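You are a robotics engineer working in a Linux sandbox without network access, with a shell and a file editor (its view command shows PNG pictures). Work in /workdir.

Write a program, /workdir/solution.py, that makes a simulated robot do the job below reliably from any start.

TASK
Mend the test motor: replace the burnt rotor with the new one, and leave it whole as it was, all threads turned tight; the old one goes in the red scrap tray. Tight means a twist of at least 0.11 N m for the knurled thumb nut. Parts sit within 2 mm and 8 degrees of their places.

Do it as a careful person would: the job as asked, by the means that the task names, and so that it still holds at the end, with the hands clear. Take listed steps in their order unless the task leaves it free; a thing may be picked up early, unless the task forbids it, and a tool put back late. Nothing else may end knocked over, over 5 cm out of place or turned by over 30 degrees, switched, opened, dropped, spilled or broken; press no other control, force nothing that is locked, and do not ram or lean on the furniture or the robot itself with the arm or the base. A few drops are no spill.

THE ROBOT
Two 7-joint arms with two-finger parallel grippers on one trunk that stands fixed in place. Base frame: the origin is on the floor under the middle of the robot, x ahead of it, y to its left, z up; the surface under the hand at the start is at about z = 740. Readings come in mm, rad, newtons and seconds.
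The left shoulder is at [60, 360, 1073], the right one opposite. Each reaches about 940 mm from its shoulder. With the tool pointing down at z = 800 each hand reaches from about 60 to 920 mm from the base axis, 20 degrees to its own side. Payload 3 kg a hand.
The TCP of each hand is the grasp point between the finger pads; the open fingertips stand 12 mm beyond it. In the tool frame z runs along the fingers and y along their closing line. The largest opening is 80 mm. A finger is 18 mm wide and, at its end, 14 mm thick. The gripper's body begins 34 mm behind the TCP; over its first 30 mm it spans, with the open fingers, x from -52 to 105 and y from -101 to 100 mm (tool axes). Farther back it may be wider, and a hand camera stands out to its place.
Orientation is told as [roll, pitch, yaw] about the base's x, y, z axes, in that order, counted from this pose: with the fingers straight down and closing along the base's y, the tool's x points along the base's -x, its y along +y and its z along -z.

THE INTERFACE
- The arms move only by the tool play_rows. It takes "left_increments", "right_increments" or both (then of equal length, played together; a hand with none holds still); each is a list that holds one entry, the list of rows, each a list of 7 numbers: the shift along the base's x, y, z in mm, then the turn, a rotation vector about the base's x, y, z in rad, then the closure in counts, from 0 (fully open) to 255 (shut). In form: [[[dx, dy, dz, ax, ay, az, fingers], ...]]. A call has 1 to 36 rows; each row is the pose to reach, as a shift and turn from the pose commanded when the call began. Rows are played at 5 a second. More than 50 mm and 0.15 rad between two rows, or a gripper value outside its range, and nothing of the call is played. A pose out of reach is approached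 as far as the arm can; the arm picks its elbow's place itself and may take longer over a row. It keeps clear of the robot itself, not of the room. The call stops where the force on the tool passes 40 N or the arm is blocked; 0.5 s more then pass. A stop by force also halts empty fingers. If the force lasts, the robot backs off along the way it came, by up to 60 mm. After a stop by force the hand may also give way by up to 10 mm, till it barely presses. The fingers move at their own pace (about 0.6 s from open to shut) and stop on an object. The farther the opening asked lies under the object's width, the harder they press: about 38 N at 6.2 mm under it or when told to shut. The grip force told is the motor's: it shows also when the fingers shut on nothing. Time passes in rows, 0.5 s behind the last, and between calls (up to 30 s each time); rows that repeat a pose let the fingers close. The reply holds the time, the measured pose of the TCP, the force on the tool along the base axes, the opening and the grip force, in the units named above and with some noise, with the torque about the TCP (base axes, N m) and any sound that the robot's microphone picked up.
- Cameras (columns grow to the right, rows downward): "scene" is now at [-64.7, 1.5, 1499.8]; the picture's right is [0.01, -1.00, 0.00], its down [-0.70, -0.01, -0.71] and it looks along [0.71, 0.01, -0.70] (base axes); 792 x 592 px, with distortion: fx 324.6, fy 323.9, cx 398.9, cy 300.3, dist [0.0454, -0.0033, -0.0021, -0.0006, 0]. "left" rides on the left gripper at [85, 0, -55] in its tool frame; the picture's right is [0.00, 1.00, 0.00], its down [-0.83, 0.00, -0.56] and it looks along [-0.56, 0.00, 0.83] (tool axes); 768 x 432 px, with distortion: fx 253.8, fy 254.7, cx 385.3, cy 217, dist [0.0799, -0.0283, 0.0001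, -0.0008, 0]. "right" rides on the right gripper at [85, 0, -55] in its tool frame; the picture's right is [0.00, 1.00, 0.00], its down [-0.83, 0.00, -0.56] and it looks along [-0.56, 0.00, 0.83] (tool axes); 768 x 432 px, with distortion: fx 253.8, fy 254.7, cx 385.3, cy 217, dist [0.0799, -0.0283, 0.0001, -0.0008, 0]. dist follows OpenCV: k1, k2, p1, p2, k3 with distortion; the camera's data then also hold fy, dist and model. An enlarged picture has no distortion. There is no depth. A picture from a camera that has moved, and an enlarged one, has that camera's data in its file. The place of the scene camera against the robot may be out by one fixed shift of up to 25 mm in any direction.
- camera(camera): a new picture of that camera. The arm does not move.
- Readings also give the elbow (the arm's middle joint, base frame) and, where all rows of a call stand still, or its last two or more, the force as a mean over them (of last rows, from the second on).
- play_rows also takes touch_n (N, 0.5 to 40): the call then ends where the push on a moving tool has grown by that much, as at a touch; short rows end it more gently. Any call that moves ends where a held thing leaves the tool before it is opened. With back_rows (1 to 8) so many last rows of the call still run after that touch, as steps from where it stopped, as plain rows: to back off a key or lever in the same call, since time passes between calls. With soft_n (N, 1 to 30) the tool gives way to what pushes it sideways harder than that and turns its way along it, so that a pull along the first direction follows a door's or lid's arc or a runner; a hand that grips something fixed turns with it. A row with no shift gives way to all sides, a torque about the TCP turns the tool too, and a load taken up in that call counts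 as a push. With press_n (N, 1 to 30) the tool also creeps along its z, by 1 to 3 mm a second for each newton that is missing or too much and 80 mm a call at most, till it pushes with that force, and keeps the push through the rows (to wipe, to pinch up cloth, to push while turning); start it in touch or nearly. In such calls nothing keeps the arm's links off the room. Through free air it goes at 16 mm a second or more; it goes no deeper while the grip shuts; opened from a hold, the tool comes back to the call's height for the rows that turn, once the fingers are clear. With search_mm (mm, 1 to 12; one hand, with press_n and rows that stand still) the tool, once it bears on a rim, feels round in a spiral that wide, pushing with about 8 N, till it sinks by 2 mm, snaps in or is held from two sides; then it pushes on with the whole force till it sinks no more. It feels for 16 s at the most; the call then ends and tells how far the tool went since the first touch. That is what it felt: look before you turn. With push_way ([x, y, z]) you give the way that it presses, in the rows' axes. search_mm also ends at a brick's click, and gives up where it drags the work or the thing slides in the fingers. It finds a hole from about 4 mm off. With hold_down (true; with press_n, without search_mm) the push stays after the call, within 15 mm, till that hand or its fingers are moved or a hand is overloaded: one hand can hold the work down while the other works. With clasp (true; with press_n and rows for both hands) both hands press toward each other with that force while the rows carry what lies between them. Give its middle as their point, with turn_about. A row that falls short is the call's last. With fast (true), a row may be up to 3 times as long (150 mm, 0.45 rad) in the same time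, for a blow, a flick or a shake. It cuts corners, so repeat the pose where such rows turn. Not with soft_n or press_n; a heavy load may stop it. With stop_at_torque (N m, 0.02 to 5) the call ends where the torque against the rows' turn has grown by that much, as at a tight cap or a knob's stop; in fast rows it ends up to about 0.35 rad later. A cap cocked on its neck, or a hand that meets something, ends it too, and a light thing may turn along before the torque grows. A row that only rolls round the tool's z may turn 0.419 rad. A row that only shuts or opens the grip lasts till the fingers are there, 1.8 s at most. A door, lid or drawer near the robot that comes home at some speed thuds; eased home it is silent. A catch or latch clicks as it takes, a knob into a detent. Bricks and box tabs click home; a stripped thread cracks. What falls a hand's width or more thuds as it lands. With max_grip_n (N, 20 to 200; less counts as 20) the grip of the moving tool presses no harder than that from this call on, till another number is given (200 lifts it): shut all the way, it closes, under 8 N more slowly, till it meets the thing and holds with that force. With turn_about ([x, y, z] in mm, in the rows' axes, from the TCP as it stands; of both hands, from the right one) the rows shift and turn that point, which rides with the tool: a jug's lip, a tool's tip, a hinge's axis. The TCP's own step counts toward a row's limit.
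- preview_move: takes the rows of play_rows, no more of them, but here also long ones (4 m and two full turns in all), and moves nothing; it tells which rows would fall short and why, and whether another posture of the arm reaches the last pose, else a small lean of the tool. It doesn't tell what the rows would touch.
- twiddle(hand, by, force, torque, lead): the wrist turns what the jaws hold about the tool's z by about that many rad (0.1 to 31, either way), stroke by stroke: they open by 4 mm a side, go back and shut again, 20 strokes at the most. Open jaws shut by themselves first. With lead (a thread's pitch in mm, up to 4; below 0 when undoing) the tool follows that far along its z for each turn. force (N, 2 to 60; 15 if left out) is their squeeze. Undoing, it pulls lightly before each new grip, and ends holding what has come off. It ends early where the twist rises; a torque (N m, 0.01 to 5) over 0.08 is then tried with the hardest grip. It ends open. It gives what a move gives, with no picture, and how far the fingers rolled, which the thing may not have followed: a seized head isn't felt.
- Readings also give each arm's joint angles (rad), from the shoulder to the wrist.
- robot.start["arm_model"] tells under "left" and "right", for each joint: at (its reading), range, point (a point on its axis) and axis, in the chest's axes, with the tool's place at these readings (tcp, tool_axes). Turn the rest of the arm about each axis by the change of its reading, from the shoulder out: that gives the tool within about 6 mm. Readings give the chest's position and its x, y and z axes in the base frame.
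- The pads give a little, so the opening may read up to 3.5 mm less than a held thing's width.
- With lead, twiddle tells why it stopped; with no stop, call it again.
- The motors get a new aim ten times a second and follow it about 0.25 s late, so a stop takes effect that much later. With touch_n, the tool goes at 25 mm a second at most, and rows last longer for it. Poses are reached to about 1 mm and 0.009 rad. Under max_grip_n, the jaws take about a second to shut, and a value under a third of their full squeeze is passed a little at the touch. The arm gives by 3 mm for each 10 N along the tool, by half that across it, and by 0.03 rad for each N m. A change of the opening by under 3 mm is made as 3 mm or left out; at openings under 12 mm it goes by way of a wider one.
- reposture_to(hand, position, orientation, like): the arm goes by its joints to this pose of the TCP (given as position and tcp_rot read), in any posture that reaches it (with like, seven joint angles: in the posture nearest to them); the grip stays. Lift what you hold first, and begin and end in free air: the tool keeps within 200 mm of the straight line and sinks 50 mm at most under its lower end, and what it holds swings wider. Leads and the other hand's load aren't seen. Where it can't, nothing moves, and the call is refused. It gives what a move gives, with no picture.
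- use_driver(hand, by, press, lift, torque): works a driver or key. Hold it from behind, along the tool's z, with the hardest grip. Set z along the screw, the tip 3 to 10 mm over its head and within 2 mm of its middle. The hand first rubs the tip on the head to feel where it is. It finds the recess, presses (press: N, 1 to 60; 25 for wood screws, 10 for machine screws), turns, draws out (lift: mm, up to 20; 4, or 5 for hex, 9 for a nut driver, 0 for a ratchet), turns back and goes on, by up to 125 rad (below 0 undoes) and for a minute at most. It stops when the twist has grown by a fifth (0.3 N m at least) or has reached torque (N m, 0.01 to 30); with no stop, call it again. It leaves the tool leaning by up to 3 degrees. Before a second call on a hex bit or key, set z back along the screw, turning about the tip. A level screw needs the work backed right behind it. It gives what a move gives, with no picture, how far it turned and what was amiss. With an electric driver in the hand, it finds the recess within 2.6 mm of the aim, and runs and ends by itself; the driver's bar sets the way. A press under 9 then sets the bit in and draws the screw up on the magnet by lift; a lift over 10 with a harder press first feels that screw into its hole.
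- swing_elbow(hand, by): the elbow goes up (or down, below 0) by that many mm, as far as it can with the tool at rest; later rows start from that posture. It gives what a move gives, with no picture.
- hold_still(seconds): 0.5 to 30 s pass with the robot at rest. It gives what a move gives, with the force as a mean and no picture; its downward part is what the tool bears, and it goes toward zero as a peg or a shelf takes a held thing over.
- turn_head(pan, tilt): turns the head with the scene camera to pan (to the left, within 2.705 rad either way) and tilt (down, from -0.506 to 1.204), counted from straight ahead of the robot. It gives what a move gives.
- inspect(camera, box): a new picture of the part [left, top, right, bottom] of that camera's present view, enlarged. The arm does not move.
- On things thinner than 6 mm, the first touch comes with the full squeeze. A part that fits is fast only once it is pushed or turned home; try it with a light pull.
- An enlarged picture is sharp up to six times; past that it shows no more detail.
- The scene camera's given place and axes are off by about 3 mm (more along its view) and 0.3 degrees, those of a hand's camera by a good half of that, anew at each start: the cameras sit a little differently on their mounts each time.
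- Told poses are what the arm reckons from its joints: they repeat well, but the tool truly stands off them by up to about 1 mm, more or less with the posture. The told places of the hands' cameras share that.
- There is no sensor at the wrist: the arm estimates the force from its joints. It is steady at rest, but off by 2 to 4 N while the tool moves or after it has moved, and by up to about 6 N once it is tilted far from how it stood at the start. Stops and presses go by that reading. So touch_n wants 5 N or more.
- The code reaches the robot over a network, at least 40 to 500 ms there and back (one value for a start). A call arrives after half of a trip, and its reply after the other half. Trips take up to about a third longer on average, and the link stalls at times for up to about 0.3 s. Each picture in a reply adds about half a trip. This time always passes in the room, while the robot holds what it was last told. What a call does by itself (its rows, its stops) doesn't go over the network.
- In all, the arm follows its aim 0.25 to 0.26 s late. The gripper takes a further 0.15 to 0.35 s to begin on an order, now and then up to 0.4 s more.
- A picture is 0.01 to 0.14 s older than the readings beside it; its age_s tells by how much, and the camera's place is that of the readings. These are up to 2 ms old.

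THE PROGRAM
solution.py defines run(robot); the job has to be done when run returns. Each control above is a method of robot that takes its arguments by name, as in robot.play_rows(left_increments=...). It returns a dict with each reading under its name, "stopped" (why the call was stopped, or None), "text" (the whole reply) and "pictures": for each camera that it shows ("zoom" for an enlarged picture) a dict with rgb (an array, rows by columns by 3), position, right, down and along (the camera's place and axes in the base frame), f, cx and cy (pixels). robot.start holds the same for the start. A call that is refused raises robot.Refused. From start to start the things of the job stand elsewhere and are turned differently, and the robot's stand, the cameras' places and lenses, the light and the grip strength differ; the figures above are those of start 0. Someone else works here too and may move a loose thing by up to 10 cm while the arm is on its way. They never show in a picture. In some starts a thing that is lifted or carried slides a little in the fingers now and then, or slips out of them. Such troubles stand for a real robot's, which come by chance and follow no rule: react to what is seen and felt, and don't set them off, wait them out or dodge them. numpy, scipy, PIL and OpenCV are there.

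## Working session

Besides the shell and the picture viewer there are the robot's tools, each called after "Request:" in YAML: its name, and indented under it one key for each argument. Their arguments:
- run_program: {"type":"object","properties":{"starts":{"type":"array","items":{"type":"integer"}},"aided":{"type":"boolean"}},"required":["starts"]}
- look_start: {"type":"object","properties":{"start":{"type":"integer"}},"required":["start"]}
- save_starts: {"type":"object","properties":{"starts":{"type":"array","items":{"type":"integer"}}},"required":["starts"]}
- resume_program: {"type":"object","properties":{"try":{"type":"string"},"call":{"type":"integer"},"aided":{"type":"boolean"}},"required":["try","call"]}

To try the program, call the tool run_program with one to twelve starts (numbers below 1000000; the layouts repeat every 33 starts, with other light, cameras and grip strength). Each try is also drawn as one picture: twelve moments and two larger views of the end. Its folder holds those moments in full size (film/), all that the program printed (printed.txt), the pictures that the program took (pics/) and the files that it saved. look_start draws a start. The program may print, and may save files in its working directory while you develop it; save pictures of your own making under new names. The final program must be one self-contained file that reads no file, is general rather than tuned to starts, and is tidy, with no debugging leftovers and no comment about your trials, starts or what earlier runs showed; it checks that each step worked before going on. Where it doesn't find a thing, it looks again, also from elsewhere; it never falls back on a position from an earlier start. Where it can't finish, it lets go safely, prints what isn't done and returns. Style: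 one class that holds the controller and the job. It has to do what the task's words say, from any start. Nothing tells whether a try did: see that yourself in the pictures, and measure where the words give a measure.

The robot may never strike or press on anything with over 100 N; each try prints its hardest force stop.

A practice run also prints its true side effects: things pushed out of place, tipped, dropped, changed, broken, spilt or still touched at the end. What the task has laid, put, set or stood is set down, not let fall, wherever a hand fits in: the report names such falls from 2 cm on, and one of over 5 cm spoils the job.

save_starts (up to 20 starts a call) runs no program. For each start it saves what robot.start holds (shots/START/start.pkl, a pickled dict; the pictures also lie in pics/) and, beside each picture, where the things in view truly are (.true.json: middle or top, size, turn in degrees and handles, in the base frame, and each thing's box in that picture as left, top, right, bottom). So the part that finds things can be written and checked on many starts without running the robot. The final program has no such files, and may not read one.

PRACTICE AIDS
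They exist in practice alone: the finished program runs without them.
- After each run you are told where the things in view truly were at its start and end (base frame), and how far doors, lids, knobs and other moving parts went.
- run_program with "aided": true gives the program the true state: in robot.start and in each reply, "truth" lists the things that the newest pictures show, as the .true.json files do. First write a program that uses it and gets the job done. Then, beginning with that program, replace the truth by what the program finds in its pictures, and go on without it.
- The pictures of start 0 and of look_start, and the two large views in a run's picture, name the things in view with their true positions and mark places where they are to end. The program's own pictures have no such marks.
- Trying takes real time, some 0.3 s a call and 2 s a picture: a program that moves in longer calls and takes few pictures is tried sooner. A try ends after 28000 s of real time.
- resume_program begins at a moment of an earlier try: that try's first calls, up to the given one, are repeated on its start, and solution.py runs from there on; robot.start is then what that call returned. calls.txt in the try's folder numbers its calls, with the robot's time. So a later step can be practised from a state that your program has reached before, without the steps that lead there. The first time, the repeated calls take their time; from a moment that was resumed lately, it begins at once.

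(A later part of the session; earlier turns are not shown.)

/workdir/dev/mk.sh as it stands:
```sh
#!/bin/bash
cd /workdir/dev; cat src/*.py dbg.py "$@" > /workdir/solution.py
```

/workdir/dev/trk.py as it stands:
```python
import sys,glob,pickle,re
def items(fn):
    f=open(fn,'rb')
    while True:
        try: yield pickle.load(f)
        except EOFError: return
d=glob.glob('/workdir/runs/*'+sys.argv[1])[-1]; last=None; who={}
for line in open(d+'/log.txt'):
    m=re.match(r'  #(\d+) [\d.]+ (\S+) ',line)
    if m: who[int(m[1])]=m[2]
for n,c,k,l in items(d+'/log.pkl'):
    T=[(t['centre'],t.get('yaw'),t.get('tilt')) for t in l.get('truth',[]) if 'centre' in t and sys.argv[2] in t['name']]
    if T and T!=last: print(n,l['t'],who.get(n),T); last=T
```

```bash
cd /workdir/dev; python3 trk.py 039_start155 "bearing bridge" | cut -c1-120; grep -v '^  fit\|pic v' ../runs/039_start155/log.txt | cut -c1-175
```

```text
1 363.3 travel<approach [([810.0, -301.0, 757.0], 90.0, 0)]
7 372.3 pick<pick [([810.0, -301.0, 787.0], 90.0, 0)]
8 373.8 _run_code [([806.0, -301.0, 786.0], 90.0, 14)]
9 375.7 jaws<_run_code [([802.0, -301.0, 757.0], 90.0, 0)]
23 404.7 jaws<shut [([802.0, -300.0, 757.0], 90.0, 0)]
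24 406.2 pick<pick [([802.0, -300.0, 787.0], 90.0, 0)]
25 407.5 travel<approach [([829.0, -310.0, 751.0], 61.0, 83)]
38 453.9 pick<pick [([829.0, -310.0, 781.0], 61.0, 83)]
39 455.9 travel<approach [([772.0, -316.0, 783.0], 30.0, 83)]
41 457.8 set_down<take [([772.0, -316.0, 763.0], 30.0, 82)]
42 459.6 feel<set_down [([772.0, -316.0, 751.0], 30.0, 82)]
43 460.9 jaws<release [([772.0, -316.0, 751.0], 30.0, 83)]
52 480.9 pick<pick [([772.0, -316.0, 781.0], 30.0, 83)]
54 487.5 travel<approach [([739.0, -332.0, 846.0], -106.0, 72)]
55 492.0 travel<approach [([749.0, -361.0, 793.0], 120.0, 8)]
57 494.0 set_down<take [([750.0, -361.0, 775.0], 120.0, 6)]
58 495.8 feel<set_down [([750.0, -361.0, 763.0], 120.0, 5)]
59 497.1 jaws<release [([750.0, -361.0, 758.0], 120.0, 5)]
60 498.6 release<set_down [([748.0, -362.0, 757.0], 120.0, 0)]
69 517.0 pick<pick [([747.0, -362.0, 788.0], 120.0, 0)]
70 521.5 travel<approach [([720.0, -21.0, 874.0], 90.0, 0)]
73 525.5 feel<line_up [([720.0, -21.0, 848.0], 90.0, 0)]
75 527.6 line_up<enter [([720.0, -21.0, 847.0], 90.0, 0)]
76 528.7 feel<enter [([720.0, -21.0, 843.0], 90.0, 1)]
77 531.4 feel<enter [([720.0, -21.0, 834.0], 90.0, 1)]
78 534.2 press<install [([721.0, -21.0, 827.0], 90.0, 0)]
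 pick right bridge cost 0.0 [0. 0. 0.] [ 0.  0. -1.]
  #1 363.3 travel<approach r 21 [794.8, -261.2, 831.4] [0.061, 0.136, -1.028] F [-0.4, 1.2, 1.1] w 35.6 0.0 q2 -0.614 q6 0.77 
  #2 365.2 travel<approach r 6 [810.4, -300.8, 821.8] [-0.002, -0.003, -1.574] F [1.5, -1.5, 1.7] w 35.6 0.0 q2 -0.733 q6 1.337 
  #4 367.3 pick<pick r 1 [809.7, -301.7, 801.7] [-0.002, -0.003, -1.574] F [1.2, -0.7, 0.8] w 35.6 0.1 q2 -0.738 q6 1.323 
  #5 369.4 feel<pick r 7 [810.2, -302.2, 772.0] [-0.002, -0.003, -1.574] F [0.6, 1.2, 3.0] w 35.6 0.0 q2 -0.712 q6 1.326 
  #6 370.7 jaws<shut r 1 [810.2, -302.0, 772.2] [-0.002, -0.003, -1.574] F [1.4, 0.3, 2.0] w 23.7 48.1 q2 -0.712 q6 1.326 
  #7 372.3 pick<pick r 4 [810.3, -301.5, 801.1] [-0.002, -0.003, -1.574] F [1.2, -0.5, 0.6] w 23.7 49.1 q2 -0.726 q6 1.328 
  #8 373.8 _run_code r 5 [809.6, -301.8, 799.8] [-0.246, -0.002, -1.576] F [1.7, -0.3, -0.1] w 23.7 48.6 q2 -0.663 q6 1.541 ['right hand out of reach, approached as far as the
  #9 375.7 jaws<_run_code r 1 [809.6, -301.7, 799.5] [-0.246, 0.0, -1.576] F [1.9, -0.3, 0.6] w 69.7 0.0 q2 -0.663 q6 1.541 
  #10 377.0 _run_code r 3 [809.9, -302.4, 878.7] [-0.246, -0.002, -1.576] F [1.8, 1.3, 0.6] w 69.7 0.1 q2 -0.585 q6 1.522 
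  #11 378.3 travel<lookout r swing_elbow [809.6, -302.1, 879.7] [-0.246, 0.0, -1.576] F [2.4, 0.6, 1.5] w 69.7 0.0 q2 -0.41 q6 1.555 ['right hand out of reach, approached as f
  #12 380.5 travel<lookout r 6 [810.4, -374.5, 940.9] [0.0, 0.349, -1.573] F [-0.4, 1.2, 1.0] w 69.7 0.0 q2 -0.243 q6 1.248 
  #14 383.1 travel<lookout r 7 [726.1, -447.4, 940.5] [-0.002, 0.7, -2.093] F [-2.0, 1.0, 2.1] w 69.7 0.2 q2 -0.192 q6 1.159 
  #16 389.3 travel<lookout r 12 [801.5, -300.8, 872.4] [0.0, 0.003, -1.049] F [2.6, -1.1, 1.8] w 69.7 0.0 q2 -0.269 q6 1.007 
== 389.3 install bridge cpu 8
 pick right bridge cost 0.0 [0. 0. 0.] [ 0.  0. -1.]
  #18 398.6 travel<approach r 21 [802.2, -301.4, 821.8] [0.003, 0.004, 1.563] F [1.3, 0.0, -0.5] w 35.6 0.0 q2 0.199 q6 -1.384 
  #19 399.6 travel<approach r 1 [802.2, -301.0, 822.0] [0.003, 0.004, 1.56] F [0.5, 0.8, -0.4] w 35.6 0.2 q2 0.197 q6 -1.381 
  #21 401.4 pick<pick r 1 [802.4, -300.4, 801.8] [0.002, 0.003, 1.569] F [1.2, 1.1, 0.9] w 35.6 0.1 q2 0.195 q6 -1.386 
  #22 403.6 feel<pick r 7 [802.7, -300.1, 771.8] [0.004, 0.003, 1.569] F [1.6, 1.4, 0.5] w 35.6 0.0 q2 0.188 q6 -1.384 
  #23 404.7 jaws<shut r 1 [802.6, -299.8, 771.9] [-0.003, -0.002, 1.569] F [2.3, -1.3, 0.9] w 23.7 48.4 q2 0.192 q6 -1.386 
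  #24 406.2 pick<pick r 4 [802.2, -299.9, 801.6] [-0.002, -0.002, 1.569] F [-0.1, 0.5, -3.1] w 23.7 49.0 q2 0.199 q6 -1.388 
  #25 407.5 travel<approach r 17 [801.8, -299.9, 869.3] [-0.005, -0.002, 1.569] F [0.1, -0.8, 1.0] w 0.0 38.1 q2 0.216 q6 -1.395 ['stopped in row 4 (right hand): the held thin
!! TROUBLE the bridge has slipped from the fingers
  #26 408.8 jaws<tidy_up r 1 [801.7, -300.2, 869.2] [-0.003, -0.002, 1.569] F [-0.3, -0.6, 0.3] w 29.9 0.0 q2 0.216 q6 -1.395 
  #27 410.7 travel<lookout r 5 [801.8, -227.0, 940.2] [0.0, 0.349, 1.573] F [2.5, -1.2, -0.7] w 29.9 0.1 q2 0.082 q6 -1.175 
  #29 413.3 travel<lookout r 7 [717.6, -153.9, 939.9] [-0.005, 0.698, 2.094] F [2.5, -2.3, -1.5] w 29.9 0.1 q2 0.033 q6 -1.14 
  #31 420.6 travel<lookout r 12 [841.8, -317.0, 853.1] [0.003, 0.0, 1.047] F [0.9, 1.0, 0.7] w 29.9 0.0 q2 0.133 q6 -0.944 
== 420.6 install bridge cpu 17
 pick right bridge cost 2.0 [ -7.64   0.   -23.63] [ 0.96 -0.   -0.3 ]
  #33 446.5 travel<approach r 14 [827.7, -308.1, 806.1] [0.0, 0.162, -0.513] F [0.3, -0.1, 2.6] w 61.9 0.1 q2 -0.047 q6 0.517 
  #35 448.4 pick<pick r 1 [825.7, -308.2, 787.2] [0.002, 0.162, -0.512] F [1.9, 1.1, 2.2] w 61.9 0.0 q2 -0.047 q6 0.513 
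  #36 450.6 feel<pick r 7 [821.9, -305.7, 756.7] [0.0, 0.162, -0.512] F [2.6, 1.5, 2.7] w 61.9 0.1 q2 -0.044 q6 0.511 
  #37 452.4 jaws<shut r 1 [821.8, -305.6, 755.9] [0.0, 0.164, -0.513] F [2.1, -0.9, 3.3] w 48.4 49.1 q2 -0.044 q6 0.513 
  #38 453.9 pick<pick r 4 [822.0, -305.7, 786.1] [0.0, 0.164, -0.512] F [-0.2, -0.1, -0.6] w 48.4 49.2 q2 -0.045 q6 0.513 
  #39 455.9 travel<approach r 6 [767.9, -308.9, 787.6] [-0.003, 0.16, -1.047] F [2.0, -0.7, -1.1] w 48.4 49.4 q2 -0.101 q6 0.923 
  #41 457.8 set_down<take r 2 [767.7, -308.4, 768.0] [-0.002, 0.15, -1.046] F [0.7, 1.2, 1.7] w 48.4 48.8 q2 -0.099 q6 0.922 
  #42 459.6 feel<set_down r 5 [768.0, -308.8, 756.0] [-0.002, 0.15, -1.046] F [0.7, 0.7, 2.0] w 48.4 49.5 q2 -0.098 q6 0.92 
  #43 460.9 jaws<release r 1 [767.9, -308.7, 755.7] [-0.002, 0.15, -1.046] F [-0.4, -0.9, 0.5] w 62.4 0.1 q2 -0.098 q6 0.92 
  #44 462.4 release<set_down r 4 [771.4, -314.9, 804.8] [-0.002, 0.15, -1.046] F [0.8, 0.4, -0.5] w 62.4 0.0 q2 -0.11 q6 0.925 
 pick right bridge cost 2.0 [-11.1    0.   -22.48] [ 0.82 -0.   -0.57]
  #46 471.4 travel<approach r 21 [777.5, -325.4, 804.6] [0.246, -0.314, 1.428] F [2.1, 0.9, 3.9] w 62.4 0.1 q2 0.417 q6 -1.494 
  #47 473.3 travel<approach r 6 [778.5, -328.5, 804.8] [0.002, -0.461, 2.096] F [0.6, 1.0, 2.3] w 62.4 0.0 q2 0.539 q6 -2.105 
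  #49 475.3 pick<pick r 1 [774.0, -318.5, 788.1] [0.002, -0.461, 2.094] F [-0.3, 2.5, 3.4] w 62.4 0.1 q2 0.538 q6 -2.098 
  #50 477.4 feel<pick r 7 [766.7, -307.1, 761.2] [0.002, -0.461, 2.096] F [-0.6, 0.5, 3.2] w 62.4 0.1 q2 0.531 q6 -2.094 
  #51 479.4 jaws<shut r 1 [766.8, -307.1, 761.1] [0.002, -0.461, 2.096] F [1.6, -0.7, 1.5] w 48.1 48.8 q2 0.531 q6 -2.094 
  #52 480.9 pick<pick r 4 [766.5, -306.7, 791.2] [0.002, -0.461, 2.096] F [1.4, -0.2, -0.6] w 48.1 49.1 q2 0.545 q6 -2.082 
  #53 482.5 travel<approach r swing_elbow [766.8, -306.5, 790.8] [0.002, -0.461, 2.096] F [-0.4, 0.2, 2.6] w 48.1 48.8 q2 0.154 q6 -2.258 ['right hand out of reach, approached
  #54 487.5 travel<approach r 21 [751.0, -339.2, 849.5] [0.827, -0.071, -0.358] F [-2.2, -2.0, 5.7] w 48.1 49.3 q2 0.113 q6 -0.674 
  #55 492.0 travel<approach r 19 [738.4, -366.8, 785.7] [0.007, 0.852, -2.611] F [-2.3, -1.7, 4.0] w 48.1 49.3 q2 0.178 q6 0.648 
  #57 494.0 set_down<take r 2 [739.4, -366.7, 767.2] [0.002, 0.887, -2.616] F [-4.3, -0.6, 3.0] w 48.1 48.7 q2 0.169 q6 0.564 
  #58 495.8 feel<set_down r 5 [739.6, -366.5, 754.9] [0.008, 0.894, -2.611] F [-1.4, -1.1, 6.6] w 48.1 49.3 q2 0.162 q6 0.524 
  #59 497.1 jaws<release r 1 [739.9, -367.1, 754.8] [0.006, 0.895, -2.615] F [-0.8, -2.6, 9.2] w 62.1 0.0 q2 0.162 q6 0.527 
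  #60 498.6 release<set_down r 4 [719.3, -376.8, 754.7] [0.0, 0.895, -2.625] F [2.4, -0.6, 6.3] w 62.1 0.0 q2 0.155 q6 0.482 
  #61 500.1 release<set_down r 4 [685.0, -396.9, 785.8] [0.005, 0.893, -2.618] F [-2.3, -0.2, 2.3] w 62.1 0.1 q2 0.155 q6 0.478 
 pick right bridge cost 0.0 [0. 0. 0.] [ 0.  0. -1.]
  #63 506.1 travel<approach r 21 [719.7, -377.6, 821.0] [0.523, -0.278, 0.051] F [-1.4, -1.6, 4.1] w 36.1 0.1 q2 0.014 q6 -0.984 
  #64 510.3 travel<approach r 17 [747.5, -361.0, 821.6] [0.005, -0.002, 2.095] F [-0.4, -1.2, 1.0] w 36.1 0.1 q2 -0.059 q6 -2.129 
  #66 512.2 pick<pick r 1 [747.6, -360.9, 801.8] [-0.003, 0.002, 2.093] F [1.4, -2.2, 3.6] w 36.1 0.1 q2 -0.054 q6 -2.128 
  #67 514.3 feel<pick r 7 [747.7, -360.9, 771.5] [-0.003, 0.002, 2.093] F [1.4, -0.7, 1.0] w 36.1 0.1 q2 -0.047 q6 -2.126 
  #68 515.5 jaws<shut r 1 [747.8, -361.0, 771.2] [-0.003, 0.002, 2.093] F [1.4, -0.2, 1.8] w 23.7 48.9 q2 -0.047 q6 -2.126 
  #69 517.0 pick<pick r 4 [747.1, -361.5, 801.4] [-0.002, 0.002, 2.093] F [3.3, -0.5, -0.6] w 23.7 49.1 q2 -0.045 q6 -2.124 
  #70 521.5 travel<approach r 19 [719.9, -20.3, 887.2] [0.004, -0.002, 1.578] F [1.2, -1.3, 0.2] w 23.7 49.5 q2 -0.079 q6 -1.138 
  #71 522.5 feel<line_up r 1 [720.0, -20.6, 887.3] [0.004, -0.002, 1.578] F [1.2, -1.2, 0.2] w 23.7 49.6 q2 -0.079 q6 -1.14 
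  #73 525.5 feel<line_up r 6 [720.0, -19.8, 861.5] [-0.006, 0.007, 1.578] F [1.5, -0.3, 2.0] w 23.7 49.1 q2 -0.079 q6 -1.129 
  #75 527.6 line_up<enter r 1 [719.7, -19.8, 860.9] [-0.006, 0.007, 1.578] F [1.1, 0.3, 2.3] w 23.7 48.9 q2 -0.079 q6 -1.129 
  #76 528.7 feel<enter r 2 [720.3, -20.4, 856.9] [0.003, 0.007, 1.578] F [0.9, 0.8, 1.4] w 23.7 49.2 q2 -0.075 q6 -1.133 
  #77 531.4 feel<enter r 10 [719.8, -20.2, 847.7] [0.003, 0.007, 1.578] F [-1.1, -0.3, 2.4] w 23.7 49.0 q2 -0.073 q6 -1.133 
  #78 534.2 press<install r 10 [720.7, -20.1, 840.7] [0.0, 0.002, 1.578] F [1.6, 0.5, 6.6] w 23.7 49.3 q2 -0.07 q6 -1.134 
  #79 535.7 jaws<release r 1 [720.8, -20.1, 840.8] [-0.002, 0.002, 1.578] F [1.6, -0.3, 1.2] w 35.6 0.0 q2 -0.07 q6 -1.134 
  #80 537.2 release<install r 4 [719.9, -20.7, 886.4] [0.0, 0.011, 1.578] F [-0.5, -0.5, -1.7] w 35.6 0.0 q2 -0.072 q6 -1.126 
```

```bash
cd /workdir/dev; cp -r src bak/src_040; ./mk.sh; awk 'length>120' src/*.py | head; python3 -c "import ast;ast.parse(open('/workdir/solution.py').read())"
```

```text
(no output)
```

Request:
run_program:
  starts: [147,166,167,168,169,170,171,172,173,174,175,176]
  aided: true

```text
start 147: the program ran to its end; ended at 732 s after 337 calls; force stops 0; side effects: none; picture: runs/040_start147/film.png
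truly, at the start (base frame, mm): motor frame middle [770.0, 30.0, 798.0], turned 90.0 degrees; field stator middle [770.0, 30.0, 793.0], turned 90.0 degrees; new rotor middle [707.0, 85.0, 754.0], turned 175.0 degrees; bearing bridge middle [770.0, 30.0, 827.0], turned 90.0 degrees; knurled thumb nut middle [770.0, -3.0, 848.0], turned 90.0 degrees; knurled thumb nut middle [770.0, 63.0, 848.0], turned 90.0 degrees; burnt rotor middle [770.0, 30.0, 798.0], turned 90.0 degrees; red scrap tray top [770.0, 255.0, 743.0], turned 90.0 degrees; leaflet middle [553.0, 42.0, 873.0], turned 93.0 degrees; red scrap tray middle [770.0, 255.0, 760.0], turned 90.0 degrees; rotor holder middle [770.0, -150.0, 748.0], turned 90.0 degrees
truly, at the end (base frame, mm): motor frame middle [770.0, 30.0, 798.0], turned 89.0 degrees; field stator middle [770.0, 29.0, 793.0], turned 89.0 degrees; new rotor middle [770.0, 29.0, 798.0], turned -10.0 degrees; bearing bridge middle [770.0, 29.0, 827.0], turned 89.0 degrees; knurled thumb nut middle [770.0, -3.0, 848.0], turned -58.0 degrees; knurled thumb nut middle [770.0, 63.0, 848.0], turned -166.0 degrees; burnt rotor middle [776.0, 254.0, 758.0], turned -1.0 degrees; red scrap tray top [770.0, 255.0, 743.0], turned 90.0 degrees; red scrap tray middle [770.0, 255.0, 760.0], turned 90.0 degrees
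The motor is mended.
sim t 732.3 calls 337 pics 45 cpu 44

start 166: the program ran to its end; ended at 696 s after 321 calls; force stops 0; side effects: none; picture: runs/040_start166/film.png
truly, at the start (base frame, mm): motor frame middle [770.0, -20.0, 798.0], turned 90.0 degrees; field stator middle [770.0, -20.0, 793.0], turned 90.0 degrees; new rotor middle [684.0, -229.0, 754.0], turned -38.0 degrees; bearing bridge middle [770.0, -20.0, 827.0], turned 90.0 degrees; knurled thumb nut middle [770.0, -53.0, 848.0], turned 90.0 degrees; knurled thumb nut middle [770.0, 13.0, 848.0], turned 90.0 degrees; burnt rotor middle [770.0, -20.0, 798.0], turned 90.0 degrees; red scrap tray top [770.0, 205.0, 743.0], turned 90.0 degrees; rotor holder middle [770.0, -200.0, 748.0], turned 90.0 degrees; leaflet middle [519.0, -17.0, 873.0], turned 89.0 degrees; red scrap tray middle [770.0, 205.0, 760.0], turned 90.0 degrees
truly, at the end (base frame, mm): motor frame middle [770.0, -20.0, 798.0], turned 89.0 degrees; field stator middle [770.0, -20.0, 793.0], turned 89.0 degrees; new rotor middle [770.0, -20.0, 798.0], turned 178.0 degrees; bearing bridge middle [770.0, -20.0, 827.0], turned 89.0 degrees; knurled thumb nut middle [770.0, -53.0, 848.0], turned -48.0 degrees; knurled thumb nut middle [770.0, 13.0, 848.0], turned -168.0 degrees; burnt rotor middle [774.0, 206.0, 758.0], turned -1.0 degrees; red scrap tray top [770.0, 205.0, 743.0], turned 90.0 degrees; red scrap tray middle [770.0, 205.0, 760.0], turned 90.0 degrees; rotor holder middle [770.0, -200.0, 748.0], turned 90.0 degrees
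The motor is mended.
sim t 696.4 calls 321 pics 40 cpu 38

start 167: the program ran to its end; ended at 794 s after 336 calls; force stops 0; side effects: none; picture: runs/040_start167/film.png
truly, at the start (base frame, mm): motor frame middle [720.0, -20.0, 798.0], turned 90.0 degrees; field stator middle [720.0, -20.0, 793.0], turned 90.0 degrees; new rotor middle [752.0, -127.0, 755.0], turned -79.0 degrees; bearing bridge middle [720.0, -20.0, 827.0], turned 90.0 degrees; knurled thumb nut middle [720.0, -53.0, 848.0], turned 90.0 degrees; knurled thumb nut middle [720.0, 13.0, 848.0], turned 90.0 degrees; burnt rotor middle [720.0, -20.0, 798.0], turned 90.0 degrees; red scrap tray top [720.0, 205.0, 743.0], turned 90.0 degrees; leaflet middle [478.0, -57.0, 873.0], turned 91.0 degrees; red scrap tray middle [720.0, 205.0, 760.0], turned 90.0 degrees
truly, at the end (base frame, mm): motor frame middle [720.0, -20.0, 798.0], turned 89.0 degrees; field stator middle [720.0, -20.0, 793.0], turned 89.0 degrees; new rotor middle [720.0, -20.0, 798.0], turned -179.0 degrees; bearing bridge middle [720.0, -20.0, 827.0], turned 89.0 degrees; knurled thumb nut middle [720.0, -53.0, 848.0], turned -32.0 degrees; knurled thumb nut middle [720.0, 13.0, 848.0], turned -125.0 degrees; burnt rotor middle [718.0, 201.0, 758.0], turned 121.0 degrees; red scrap tray top [720.0, 205.0, 743.0], turned 90.0 degrees; red scrap tray middle [720.0, 205.0, 760.0], turned 90.0 degrees
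Trouble at 253: the bridge has slipped from the fingers
Trouble at 452: the left nut has slipped from the fingers
The motor is mended.
sim t 794.0 calls 336 pics 49 cpu 64

start 168: the program ran to its end; ended at 768 s after 323 calls; force stops 0; side effects: none; picture: runs/040_start168/film.png
truly, at the start (base frame, mm): motor frame middle [720.0, 30.0, 798.0], turned 90.0 degrees; field stator middle [720.0, 30.0, 793.0], turned 90.0 degrees; new rotor middle [649.0, -158.0, 754.0], turned 171.0 degrees; bearing bridge middle [720.0, 30.0, 827.0], turned 90.0 degrees; knurled thumb nut middle [720.0, -3.0, 848.0], turned 90.0 degrees; knurled thumb nut middle [720.0, 63.0, 848.0], turned 90.0 degrees; burnt rotor middle [720.0, 30.0, 798.0], turned 90.0 degrees; red scrap tray top [720.0, 255.0, 743.0], turned 90.0 degrees; rotor holder middle [720.0, -150.0, 748.0], turned 90.0 degrees; leaflet middle [479.0, 51.0, 873.0], turned 90.0 degrees; red scrap tray middle [720.0, 255.0, 760.0], turned 90.0 degrees
truly, at the end (base frame, mm): motor frame middle [720.0, 30.0, 798.0], turned 89.0 degrees; field stator middle [720.0, 30.0, 793.0], turned 90.0 degrees; new rotor middle [720.0, 30.0, 798.0], turned 168.0 degrees; bearing bridge middle [720.0, 30.0, 827.0], turned 89.0 degrees; knurled thumb nut middle [720.0, -3.0, 848.0], turned -45.0 degrees; knurled thumb nut middle [720.0, 63.0, 848.0], turned -151.0 degrees; burnt rotor middle [720.0, 256.0, 758.0], turned 180.0 degrees; red scrap tray top [720.0, 255.0, 743.0], turned 90.0 degrees; red scrap tray middle [720.0, 255.0, 760.0], turned 90.0 degrees
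The motor is mended.
sim t 767.8 calls 323 pics 40 cpu 45

start 169: the program ran to its end; ended at 684 s after 317 calls; force stops 0; side effects: none; picture: runs/040_start169/film.png
truly, at the start (base frame, mm): motor frame middle [720.0, -20.0, 798.0], turned 90.0 degrees; field stator middle [720.0, -20.0, 793.0], turned 90.0 degrees; new rotor middle [640.0, -121.0, 754.0], turned -108.0 degrees; bearing bridge middle [720.0, -20.0, 827.0], turned 90.0 degrees; knurled thumb nut middle [720.0, -53.0, 848.0], turned 90.0 degrees; knurled thumb nut middle [720.0, 13.0, 848.0], turned 90.0 degrees; burnt rotor middle [720.0, -20.0, 798.0], turned 90.0 degrees; red scrap tray top [720.0, 205.0, 743.0], turned 90.0 degrees; rotor holder middle [720.0, -200.0, 748.0], turned 90.0 degrees; leaflet middle [476.0, -20.0, 873.0], turned 90.0 degrees; red scrap tray middle [720.0, 205.0, 760.0], turned 90.0 degrees
truly, at the end (base frame, mm): motor frame middle [720.0, -20.0, 798.0], turned 90.0 degrees; field stator middle [720.0, -19.0, 793.0], turned 89.0 degrees; new rotor middle [720.0, -20.0, 798.0], turned -162.0 degrees; bearing bridge middle [720.0, -20.0, 827.0], turned 89.0 degrees; knurled thumb nut middle [720.0, -53.0, 848.0], turned -44.0 degrees; knurled thumb nut middle [720.0, 13.0, 848.0], turned -134.0 degrees; burnt rotor middle [714.0, 218.0, 758.0], turned -69.0 degrees; red scrap tray top [720.0, 205.0, 743.0], turned 90.0 degrees; red scrap tray middle [720.0, 205.0, 760.0], turned 90.0 degrees; rotor holder middle [720.0, -200.0, 748.0], turned 90.0 degrees
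The motor is mended.
sim t 683.5 calls 317 pics 41 cpu 39

start 170: the program ran to its end; ended at 827 s after 368 calls; force stops 0; side effects: none; picture: runs/040_start170/film.png
truly, at the start (base frame, mm): motor frame middle [720.0, 80.0, 798.0], turned 90.0 degrees; field stator middle [720.0, 80.0, 793.0], turned 90.0 degrees; new rotor middle [627.0, 58.0, 754.0], turned 124.0 degrees; bearing bridge middle [720.0, 80.0, 827.0], turned 90.0 degrees; knurled thumb nut middle [720.0, 47.0, 848.0], turned 90.0 degrees; knurled thumb nut middle [720.0, 113.0, 848.0], turned 90.0 degrees; burnt rotor middle [720.0, 80.0, 798.0], turned 90.0 degrees; red scrap tray top [720.0, 305.0, 743.0], turned 90.0 degrees; rotor holder middle [720.0, -100.0, 748.0], turned 90.0 degrees; leaflet middle [476.0, 80.0, 873.0], turned 90.0 degrees; red scrap tray middle [720.0, 305.0, 760.0], turned 90.0 degrees
truly, at the end (base frame, mm): motor frame middle [720.0, 80.0, 798.0], turned 89.0 degrees; field stator middle [720.0, 81.0, 793.0], turned 90.0 degrees; new rotor middle [720.0, 80.0, 798.0], turned 157.0 degrees; bearing bridge middle [719.0, 80.0, 827.0], turned 89.0 degrees; knurled thumb nut middle [720.0, 47.0, 848.0], turned -58.0 degrees; knurled thumb nut middle [720.0, 113.0, 848.0], turned -139.0 degrees; burnt rotor middle [722.0, 305.0, 758.0], turned 0.0 degrees; red scrap tray top [720.0, 305.0, 743.0], turned 90.0 degrees; red scrap tray middle [720.0, 305.0, 760.0], turned 90.0 degrees
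Trouble at 343: the bridge is not where it was
The motor is mended.
sim t 826.7 calls 368 pics 54 cpu 116

start 171: the program ran to its end; ended at 802 s after 329 calls; force stops 0; side effects: none; picture: runs/040_start171/film.png
truly, at the start (base frame, mm): motor frame middle [770.0, 30.0, 798.0], turned 90.0 degrees; field stator middle [770.0, 30.0, 793.0], turned 90.0 degrees; new rotor middle [689.0, -64.0, 754.0], turned 75.0 degrees; bearing bridge middle [770.0, 30.0, 827.0], turned 90.0 degrees; knurled thumb nut middle [770.0, -3.0, 848.0], turned 90.0 degrees; knurled thumb nut middle [770.0, 63.0, 848.0], turned 90.0 degrees; burnt rotor middle [770.0, 30.0, 798.0], turned 90.0 degrees; red scrap tray top [770.0, 255.0, 743.0], turned 90.0 degrees; leaflet middle [526.0, 30.0, 873.0], turned 90.0 degrees; rotor holder middle [770.0, -150.0, 748.0], turned 90.0 degrees; red scrap tray middle [770.0, 255.0, 760.0], turned 90.0 degrees
truly, at the end (base frame, mm): motor frame middle [770.0, 30.0, 798.0], turned 89.0 degrees; field stator middle [770.0, 30.0, 793.0], turned 90.0 degrees; new rotor middle [770.0, 30.0, 798.0], turned 154.0 degrees; bearing bridge middle [770.0, 30.0, 827.0], turned 89.0 degrees; knurled thumb nut middle [770.0, -3.0, 848.0], turned -57.0 degrees; knurled thumb nut middle [770.0, 63.0, 848.0], turned -164.0 degrees; burnt rotor middle [769.0, 254.0, 758.0], turned 180.0 degrees; red scrap tray top [770.0, 255.0, 743.0], turned 90.0 degrees; red scrap tray middle [770.0, 255.0, 760.0], turned 90.0 degrees
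Trouble at 295: the burnt rotor has slipped from the fingers
The motor is mended.
sim t 802.2 calls 329 pics 45 cpu 47

start 172: the program ran to its end; ended at 666 s after 309 calls; force stops 0; side effects: none; picture: runs/040_start172/film.png
truly, at the start (base frame, mm): motor frame middle [720.0, 80.0, 798.0], turned 90.0 degrees; field stator middle [720.0, 80.0, 793.0], turned 90.0 degrees; new rotor middle [689.0, -211.0, 754.0], turned 136.0 degrees; bearing bridge middle [720.0, 80.0, 827.0], turned 90.0 degrees; knurled thumb nut middle [720.0, 47.0, 848.0], turned 90.0 degrees; knurled thumb nut middle [720.0, 113.0, 848.0], turned 90.0 degrees; burnt rotor middle [720.0, 80.0, 798.0], turned 90.0 degrees; red scrap tray top [720.0, 305.0, 743.0], turned 90.0 degrees; rotor holder middle [720.0, -100.0, 748.0], turned 90.0 degrees; leaflet middle [517.0, 63.0, 873.0], turned 89.0 degrees; red scrap tray middle [720.0, 305.0, 760.0], turned 90.0 degrees
truly, at the end (base frame, mm): motor frame middle [720.0, 80.0, 798.0], turned 89.0 degrees; field stator middle [720.0, 80.0, 793.0], turned 89.0 degrees; new rotor middle [720.0, 80.0, 798.0], turned 168.0 degrees; bearing bridge middle [720.0, 79.0, 827.0], turned 89.0 degrees; knurled thumb nut middle [720.0, 47.0, 848.0], turned -55.0 degrees; knurled thumb nut middle [720.0, 113.0, 848.0], turned -167.0 degrees; burnt rotor middle [727.0, 302.0, 758.0], turned -1.0 degrees; red scrap tray top [720.0, 305.0, 743.0], turned 90.0 degrees; red scrap tray middle [720.0, 305.0, 760.0], turned 90.0 degrees
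The motor is mended.
sim t 665.8 calls 309 pics 40 cpu 38

start 173: the program ran to its end; ended at 735 s after 331 calls; force stops 0; side effects: none; picture: runs/040_start173/film.png
truly, at the start (base frame, mm): motor frame middle [720.0, 30.0, 798.0], turned 90.0 degrees; field stator middle [720.0, 30.0, 793.0], turned 90.0 degrees; new rotor middle [638.0, -23.0, 754.0], turned -50.0 degrees; bearing bridge middle [720.0, 30.0, 827.0], turned 90.0 degrees; knurled thumb nut middle [720.0, -3.0, 848.0], turned 90.0 degrees; knurled thumb nut middle [720.0, 63.0, 848.0], turned 90.0 degrees; burnt rotor middle [720.0, 30.0, 798.0], turned 90.0 degrees; red scrap tray top [720.0, 255.0, 743.0], turned 90.0 degrees; red scrap tray middle [720.0, 255.0, 760.0], turned 90.0 degrees; rotor holder middle [720.0, -150.0, 748.0], turned 90.0 degrees; leaflet middle [470.0, 23.0, 873.0], turned 89.0 degrees
truly, at the end (base frame, mm): motor frame middle [720.0, 30.0, 798.0], turned 89.0 degrees; field stator middle [720.0, 30.0, 793.0], turned 89.0 degrees; new rotor middle [720.0, 30.0, 798.0], turned 153.0 degrees; bearing bridge middle [720.0, 30.0, 827.0], turned 89.0 degrees; knurled thumb nut middle [720.0, -3.0, 848.0], turned -58.0 degrees; knurled thumb nut middle [720.0, 63.0, 848.0], turned 143.0 degrees; burnt rotor middle [722.0, 255.0, 758.0], turned 0.0 degrees; red scrap tray top [720.0, 255.0, 743.0], turned 90.0 degrees; red scrap tray middle [720.0, 255.0, 760.0], turned 90.0 degrees
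Trouble at 394: the left nut is not where it was
The motor is mended.
sim t 735.2 calls 331 pics 47 cpu 51

start 174: the program ran to its end; ended at 705 s after 329 calls; force stops 0; side effects: none; picture: runs/040_start174/film.png
truly, at the start (base frame, mm): motor frame middle [720.0, -70.0, 798.0], turned 90.0 degrees; field stator middle [720.0, -70.0, 793.0], turned 90.0 degrees; new rotor middle [756.0, 47.0, 754.0], turned 57.0 degrees; bearing bridge middle [720.0, -70.0, 827.0], turned 90.0 degrees; knurled thumb nut middle [720.0, -103.0, 848.0], turned 90.0 degrees; knurled thumb nut middle [720.0, -37.0, 848.0], turned 90.0 degrees; burnt rotor middle [720.0, -70.0, 798.0], turned 90.0 degrees; red scrap tray top [720.0, 155.0, 743.0], turned 90.0 degrees; rotor holder middle [720.0, -250.0, 748.0], turned 90.0 degrees; leaflet middle [505.0, 28.0, 873.0], turned 86.0 degrees; red scrap tray middle [720.0, 155.0, 760.0], turned 90.0 degrees
truly, at the end (base frame, mm): motor frame middle [720.0, -70.0, 798.0], turned 90.0 degrees; field stator middle [719.0, -70.0, 793.0], turned 89.0 degrees; new rotor middle [720.0, -70.0, 798.0], turned -53.0 degrees; bearing bridge middle [720.0, -71.0, 827.0], turned 90.0 degrees; knurled thumb nut middle [720.0, -103.0, 848.0], turned -47.0 degrees; knurled thumb nut middle [720.0, -37.0, 848.0], turned -175.0 degrees; burnt rotor middle [713.0, 171.0, 758.0], turned -61.0 degrees; red scrap tray top [720.0, 155.0, 743.0], turned 90.0 degrees; rotor holder middle [720.0, -250.0, 748.0], turned 90.0 degrees
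Trouble at 390: the left nut has slipped from the fingers
The motor is mended.
sim t 705.2 calls 329 pics 47 cpu 50

start 175: the program ran to its end; ended at 704 s after 313 calls; force stops 0; side effects: none; picture: runs/040_start175/film.png
truly, at the start (base frame, mm): motor frame middle [770.0, 30.0, 798.0], turned 90.0 degrees; field stator middle [770.0, 30.0, 793.0], turned 90.0 degrees; new rotor middle [886.0, -131.0, 754.0], turned 108.0 degrees; bearing bridge middle [770.0, 30.0, 827.0], turned 90.0 degrees; knurled thumb nut middle [770.0, -3.0, 848.0], turned 90.0 degrees; knurled thumb nut middle [770.0, 63.0, 848.0], turned 90.0 degrees; burnt rotor middle [770.0, 30.0, 798.0], turned 90.0 degrees; red scrap tray top [749.0, 158.0, 743.0], turned 1.0 degrees; leaflet middle [525.0, 38.0, 873.0], turned 92.0 degrees; rotor holder middle [770.0, -150.0, 748.0], turned 90.0 degrees; red scrap tray middle [749.0, 158.0, 760.0], turned 1.0 degrees
truly, at the end (base frame, mm): motor frame middle [770.0, 30.0, 798.0], turned 90.0 degrees; field stator middle [770.0, 30.0, 793.0], turned 89.0 degrees; new rotor middle [770.0, 30.0, 798.0], turned 155.0 degrees; bearing bridge middle [770.0, 30.0, 827.0], turned 90.0 degrees; knurled thumb nut middle [770.0, -3.0, 848.0], turned -49.0 degrees; knurled thumb nut middle [770.0, 63.0, 848.0], turned -139.0 degrees; burnt rotor middle [749.0, 157.0, 758.0], turned 3.0 degrees; red scrap tray top [749.0, 158.0, 743.0], turned 1.0 degrees
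The motor is mended.
sim t 703.9 calls 313 pics 40 cpu 39

start 176: the program ran to its end; ended at 811 s after 342 calls; force stops 0; side effects: none; picture: runs/040_start176/film.png
truly, at the start (base frame, mm): motor frame middle [720.0, -70.0, 798.0], turned 90.0 degrees; field stator middle [720.0, -70.0, 793.0], turned 90.0 degrees; new rotor middle [885.0, -163.0, 754.0], turned 166.0 degrees; bearing bridge middle [720.0, -70.0, 827.0], turned 90.0 degrees; knurled thumb nut middle [720.0, -103.0, 848.0], turned 90.0 degrees; knurled thumb nut middle [720.0, -37.0, 848.0], turned 90.0 degrees; burnt rotor middle [720.0, -70.0, 798.0], turned 90.0 degrees; red scrap tray top [720.0, 155.0, 743.0], turned 90.0 degrees; leaflet middle [472.0, -100.0, 873.0], turned 88.0 degrees; red scrap tray middle [720.0, 155.0, 760.0], turned 90.0 degrees; rotor holder middle [720.0, -250.0, 748.0], turned 90.0 degrees
truly, at the end (base frame, mm): motor frame middle [720.0, -70.0, 798.0], turned 89.0 degrees; field stator middle [720.0, -70.0, 793.0], turned 89.0 degrees; new rotor middle [720.0, -70.0, 798.0], turned -164.0 degrees; bearing bridge middle [719.0, -70.0, 827.0], turned 89.0 degrees; knurled thumb nut middle [720.0, -103.0, 848.0], turned 41.0 degrees; knurled thumb nut middle [720.0, -37.0, 848.0], turned -145.0 degrees; burnt rotor middle [716.0, 162.0, 758.0], turned -63.0 degrees; red scrap tray top [720.0, 155.0, 743.0], turned 90.0 degrees; rotor holder middle [720.0, -250.0, 748.0], turned 90.0 degrees; leaflet middle [472.0, -100.0, 873.0], turned 88.0 degrees
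Trouble at 381: the bridge has slipped from the fingers
The motor is mended.
sim t 810.6 calls 342 pics 44 cpu 51
```

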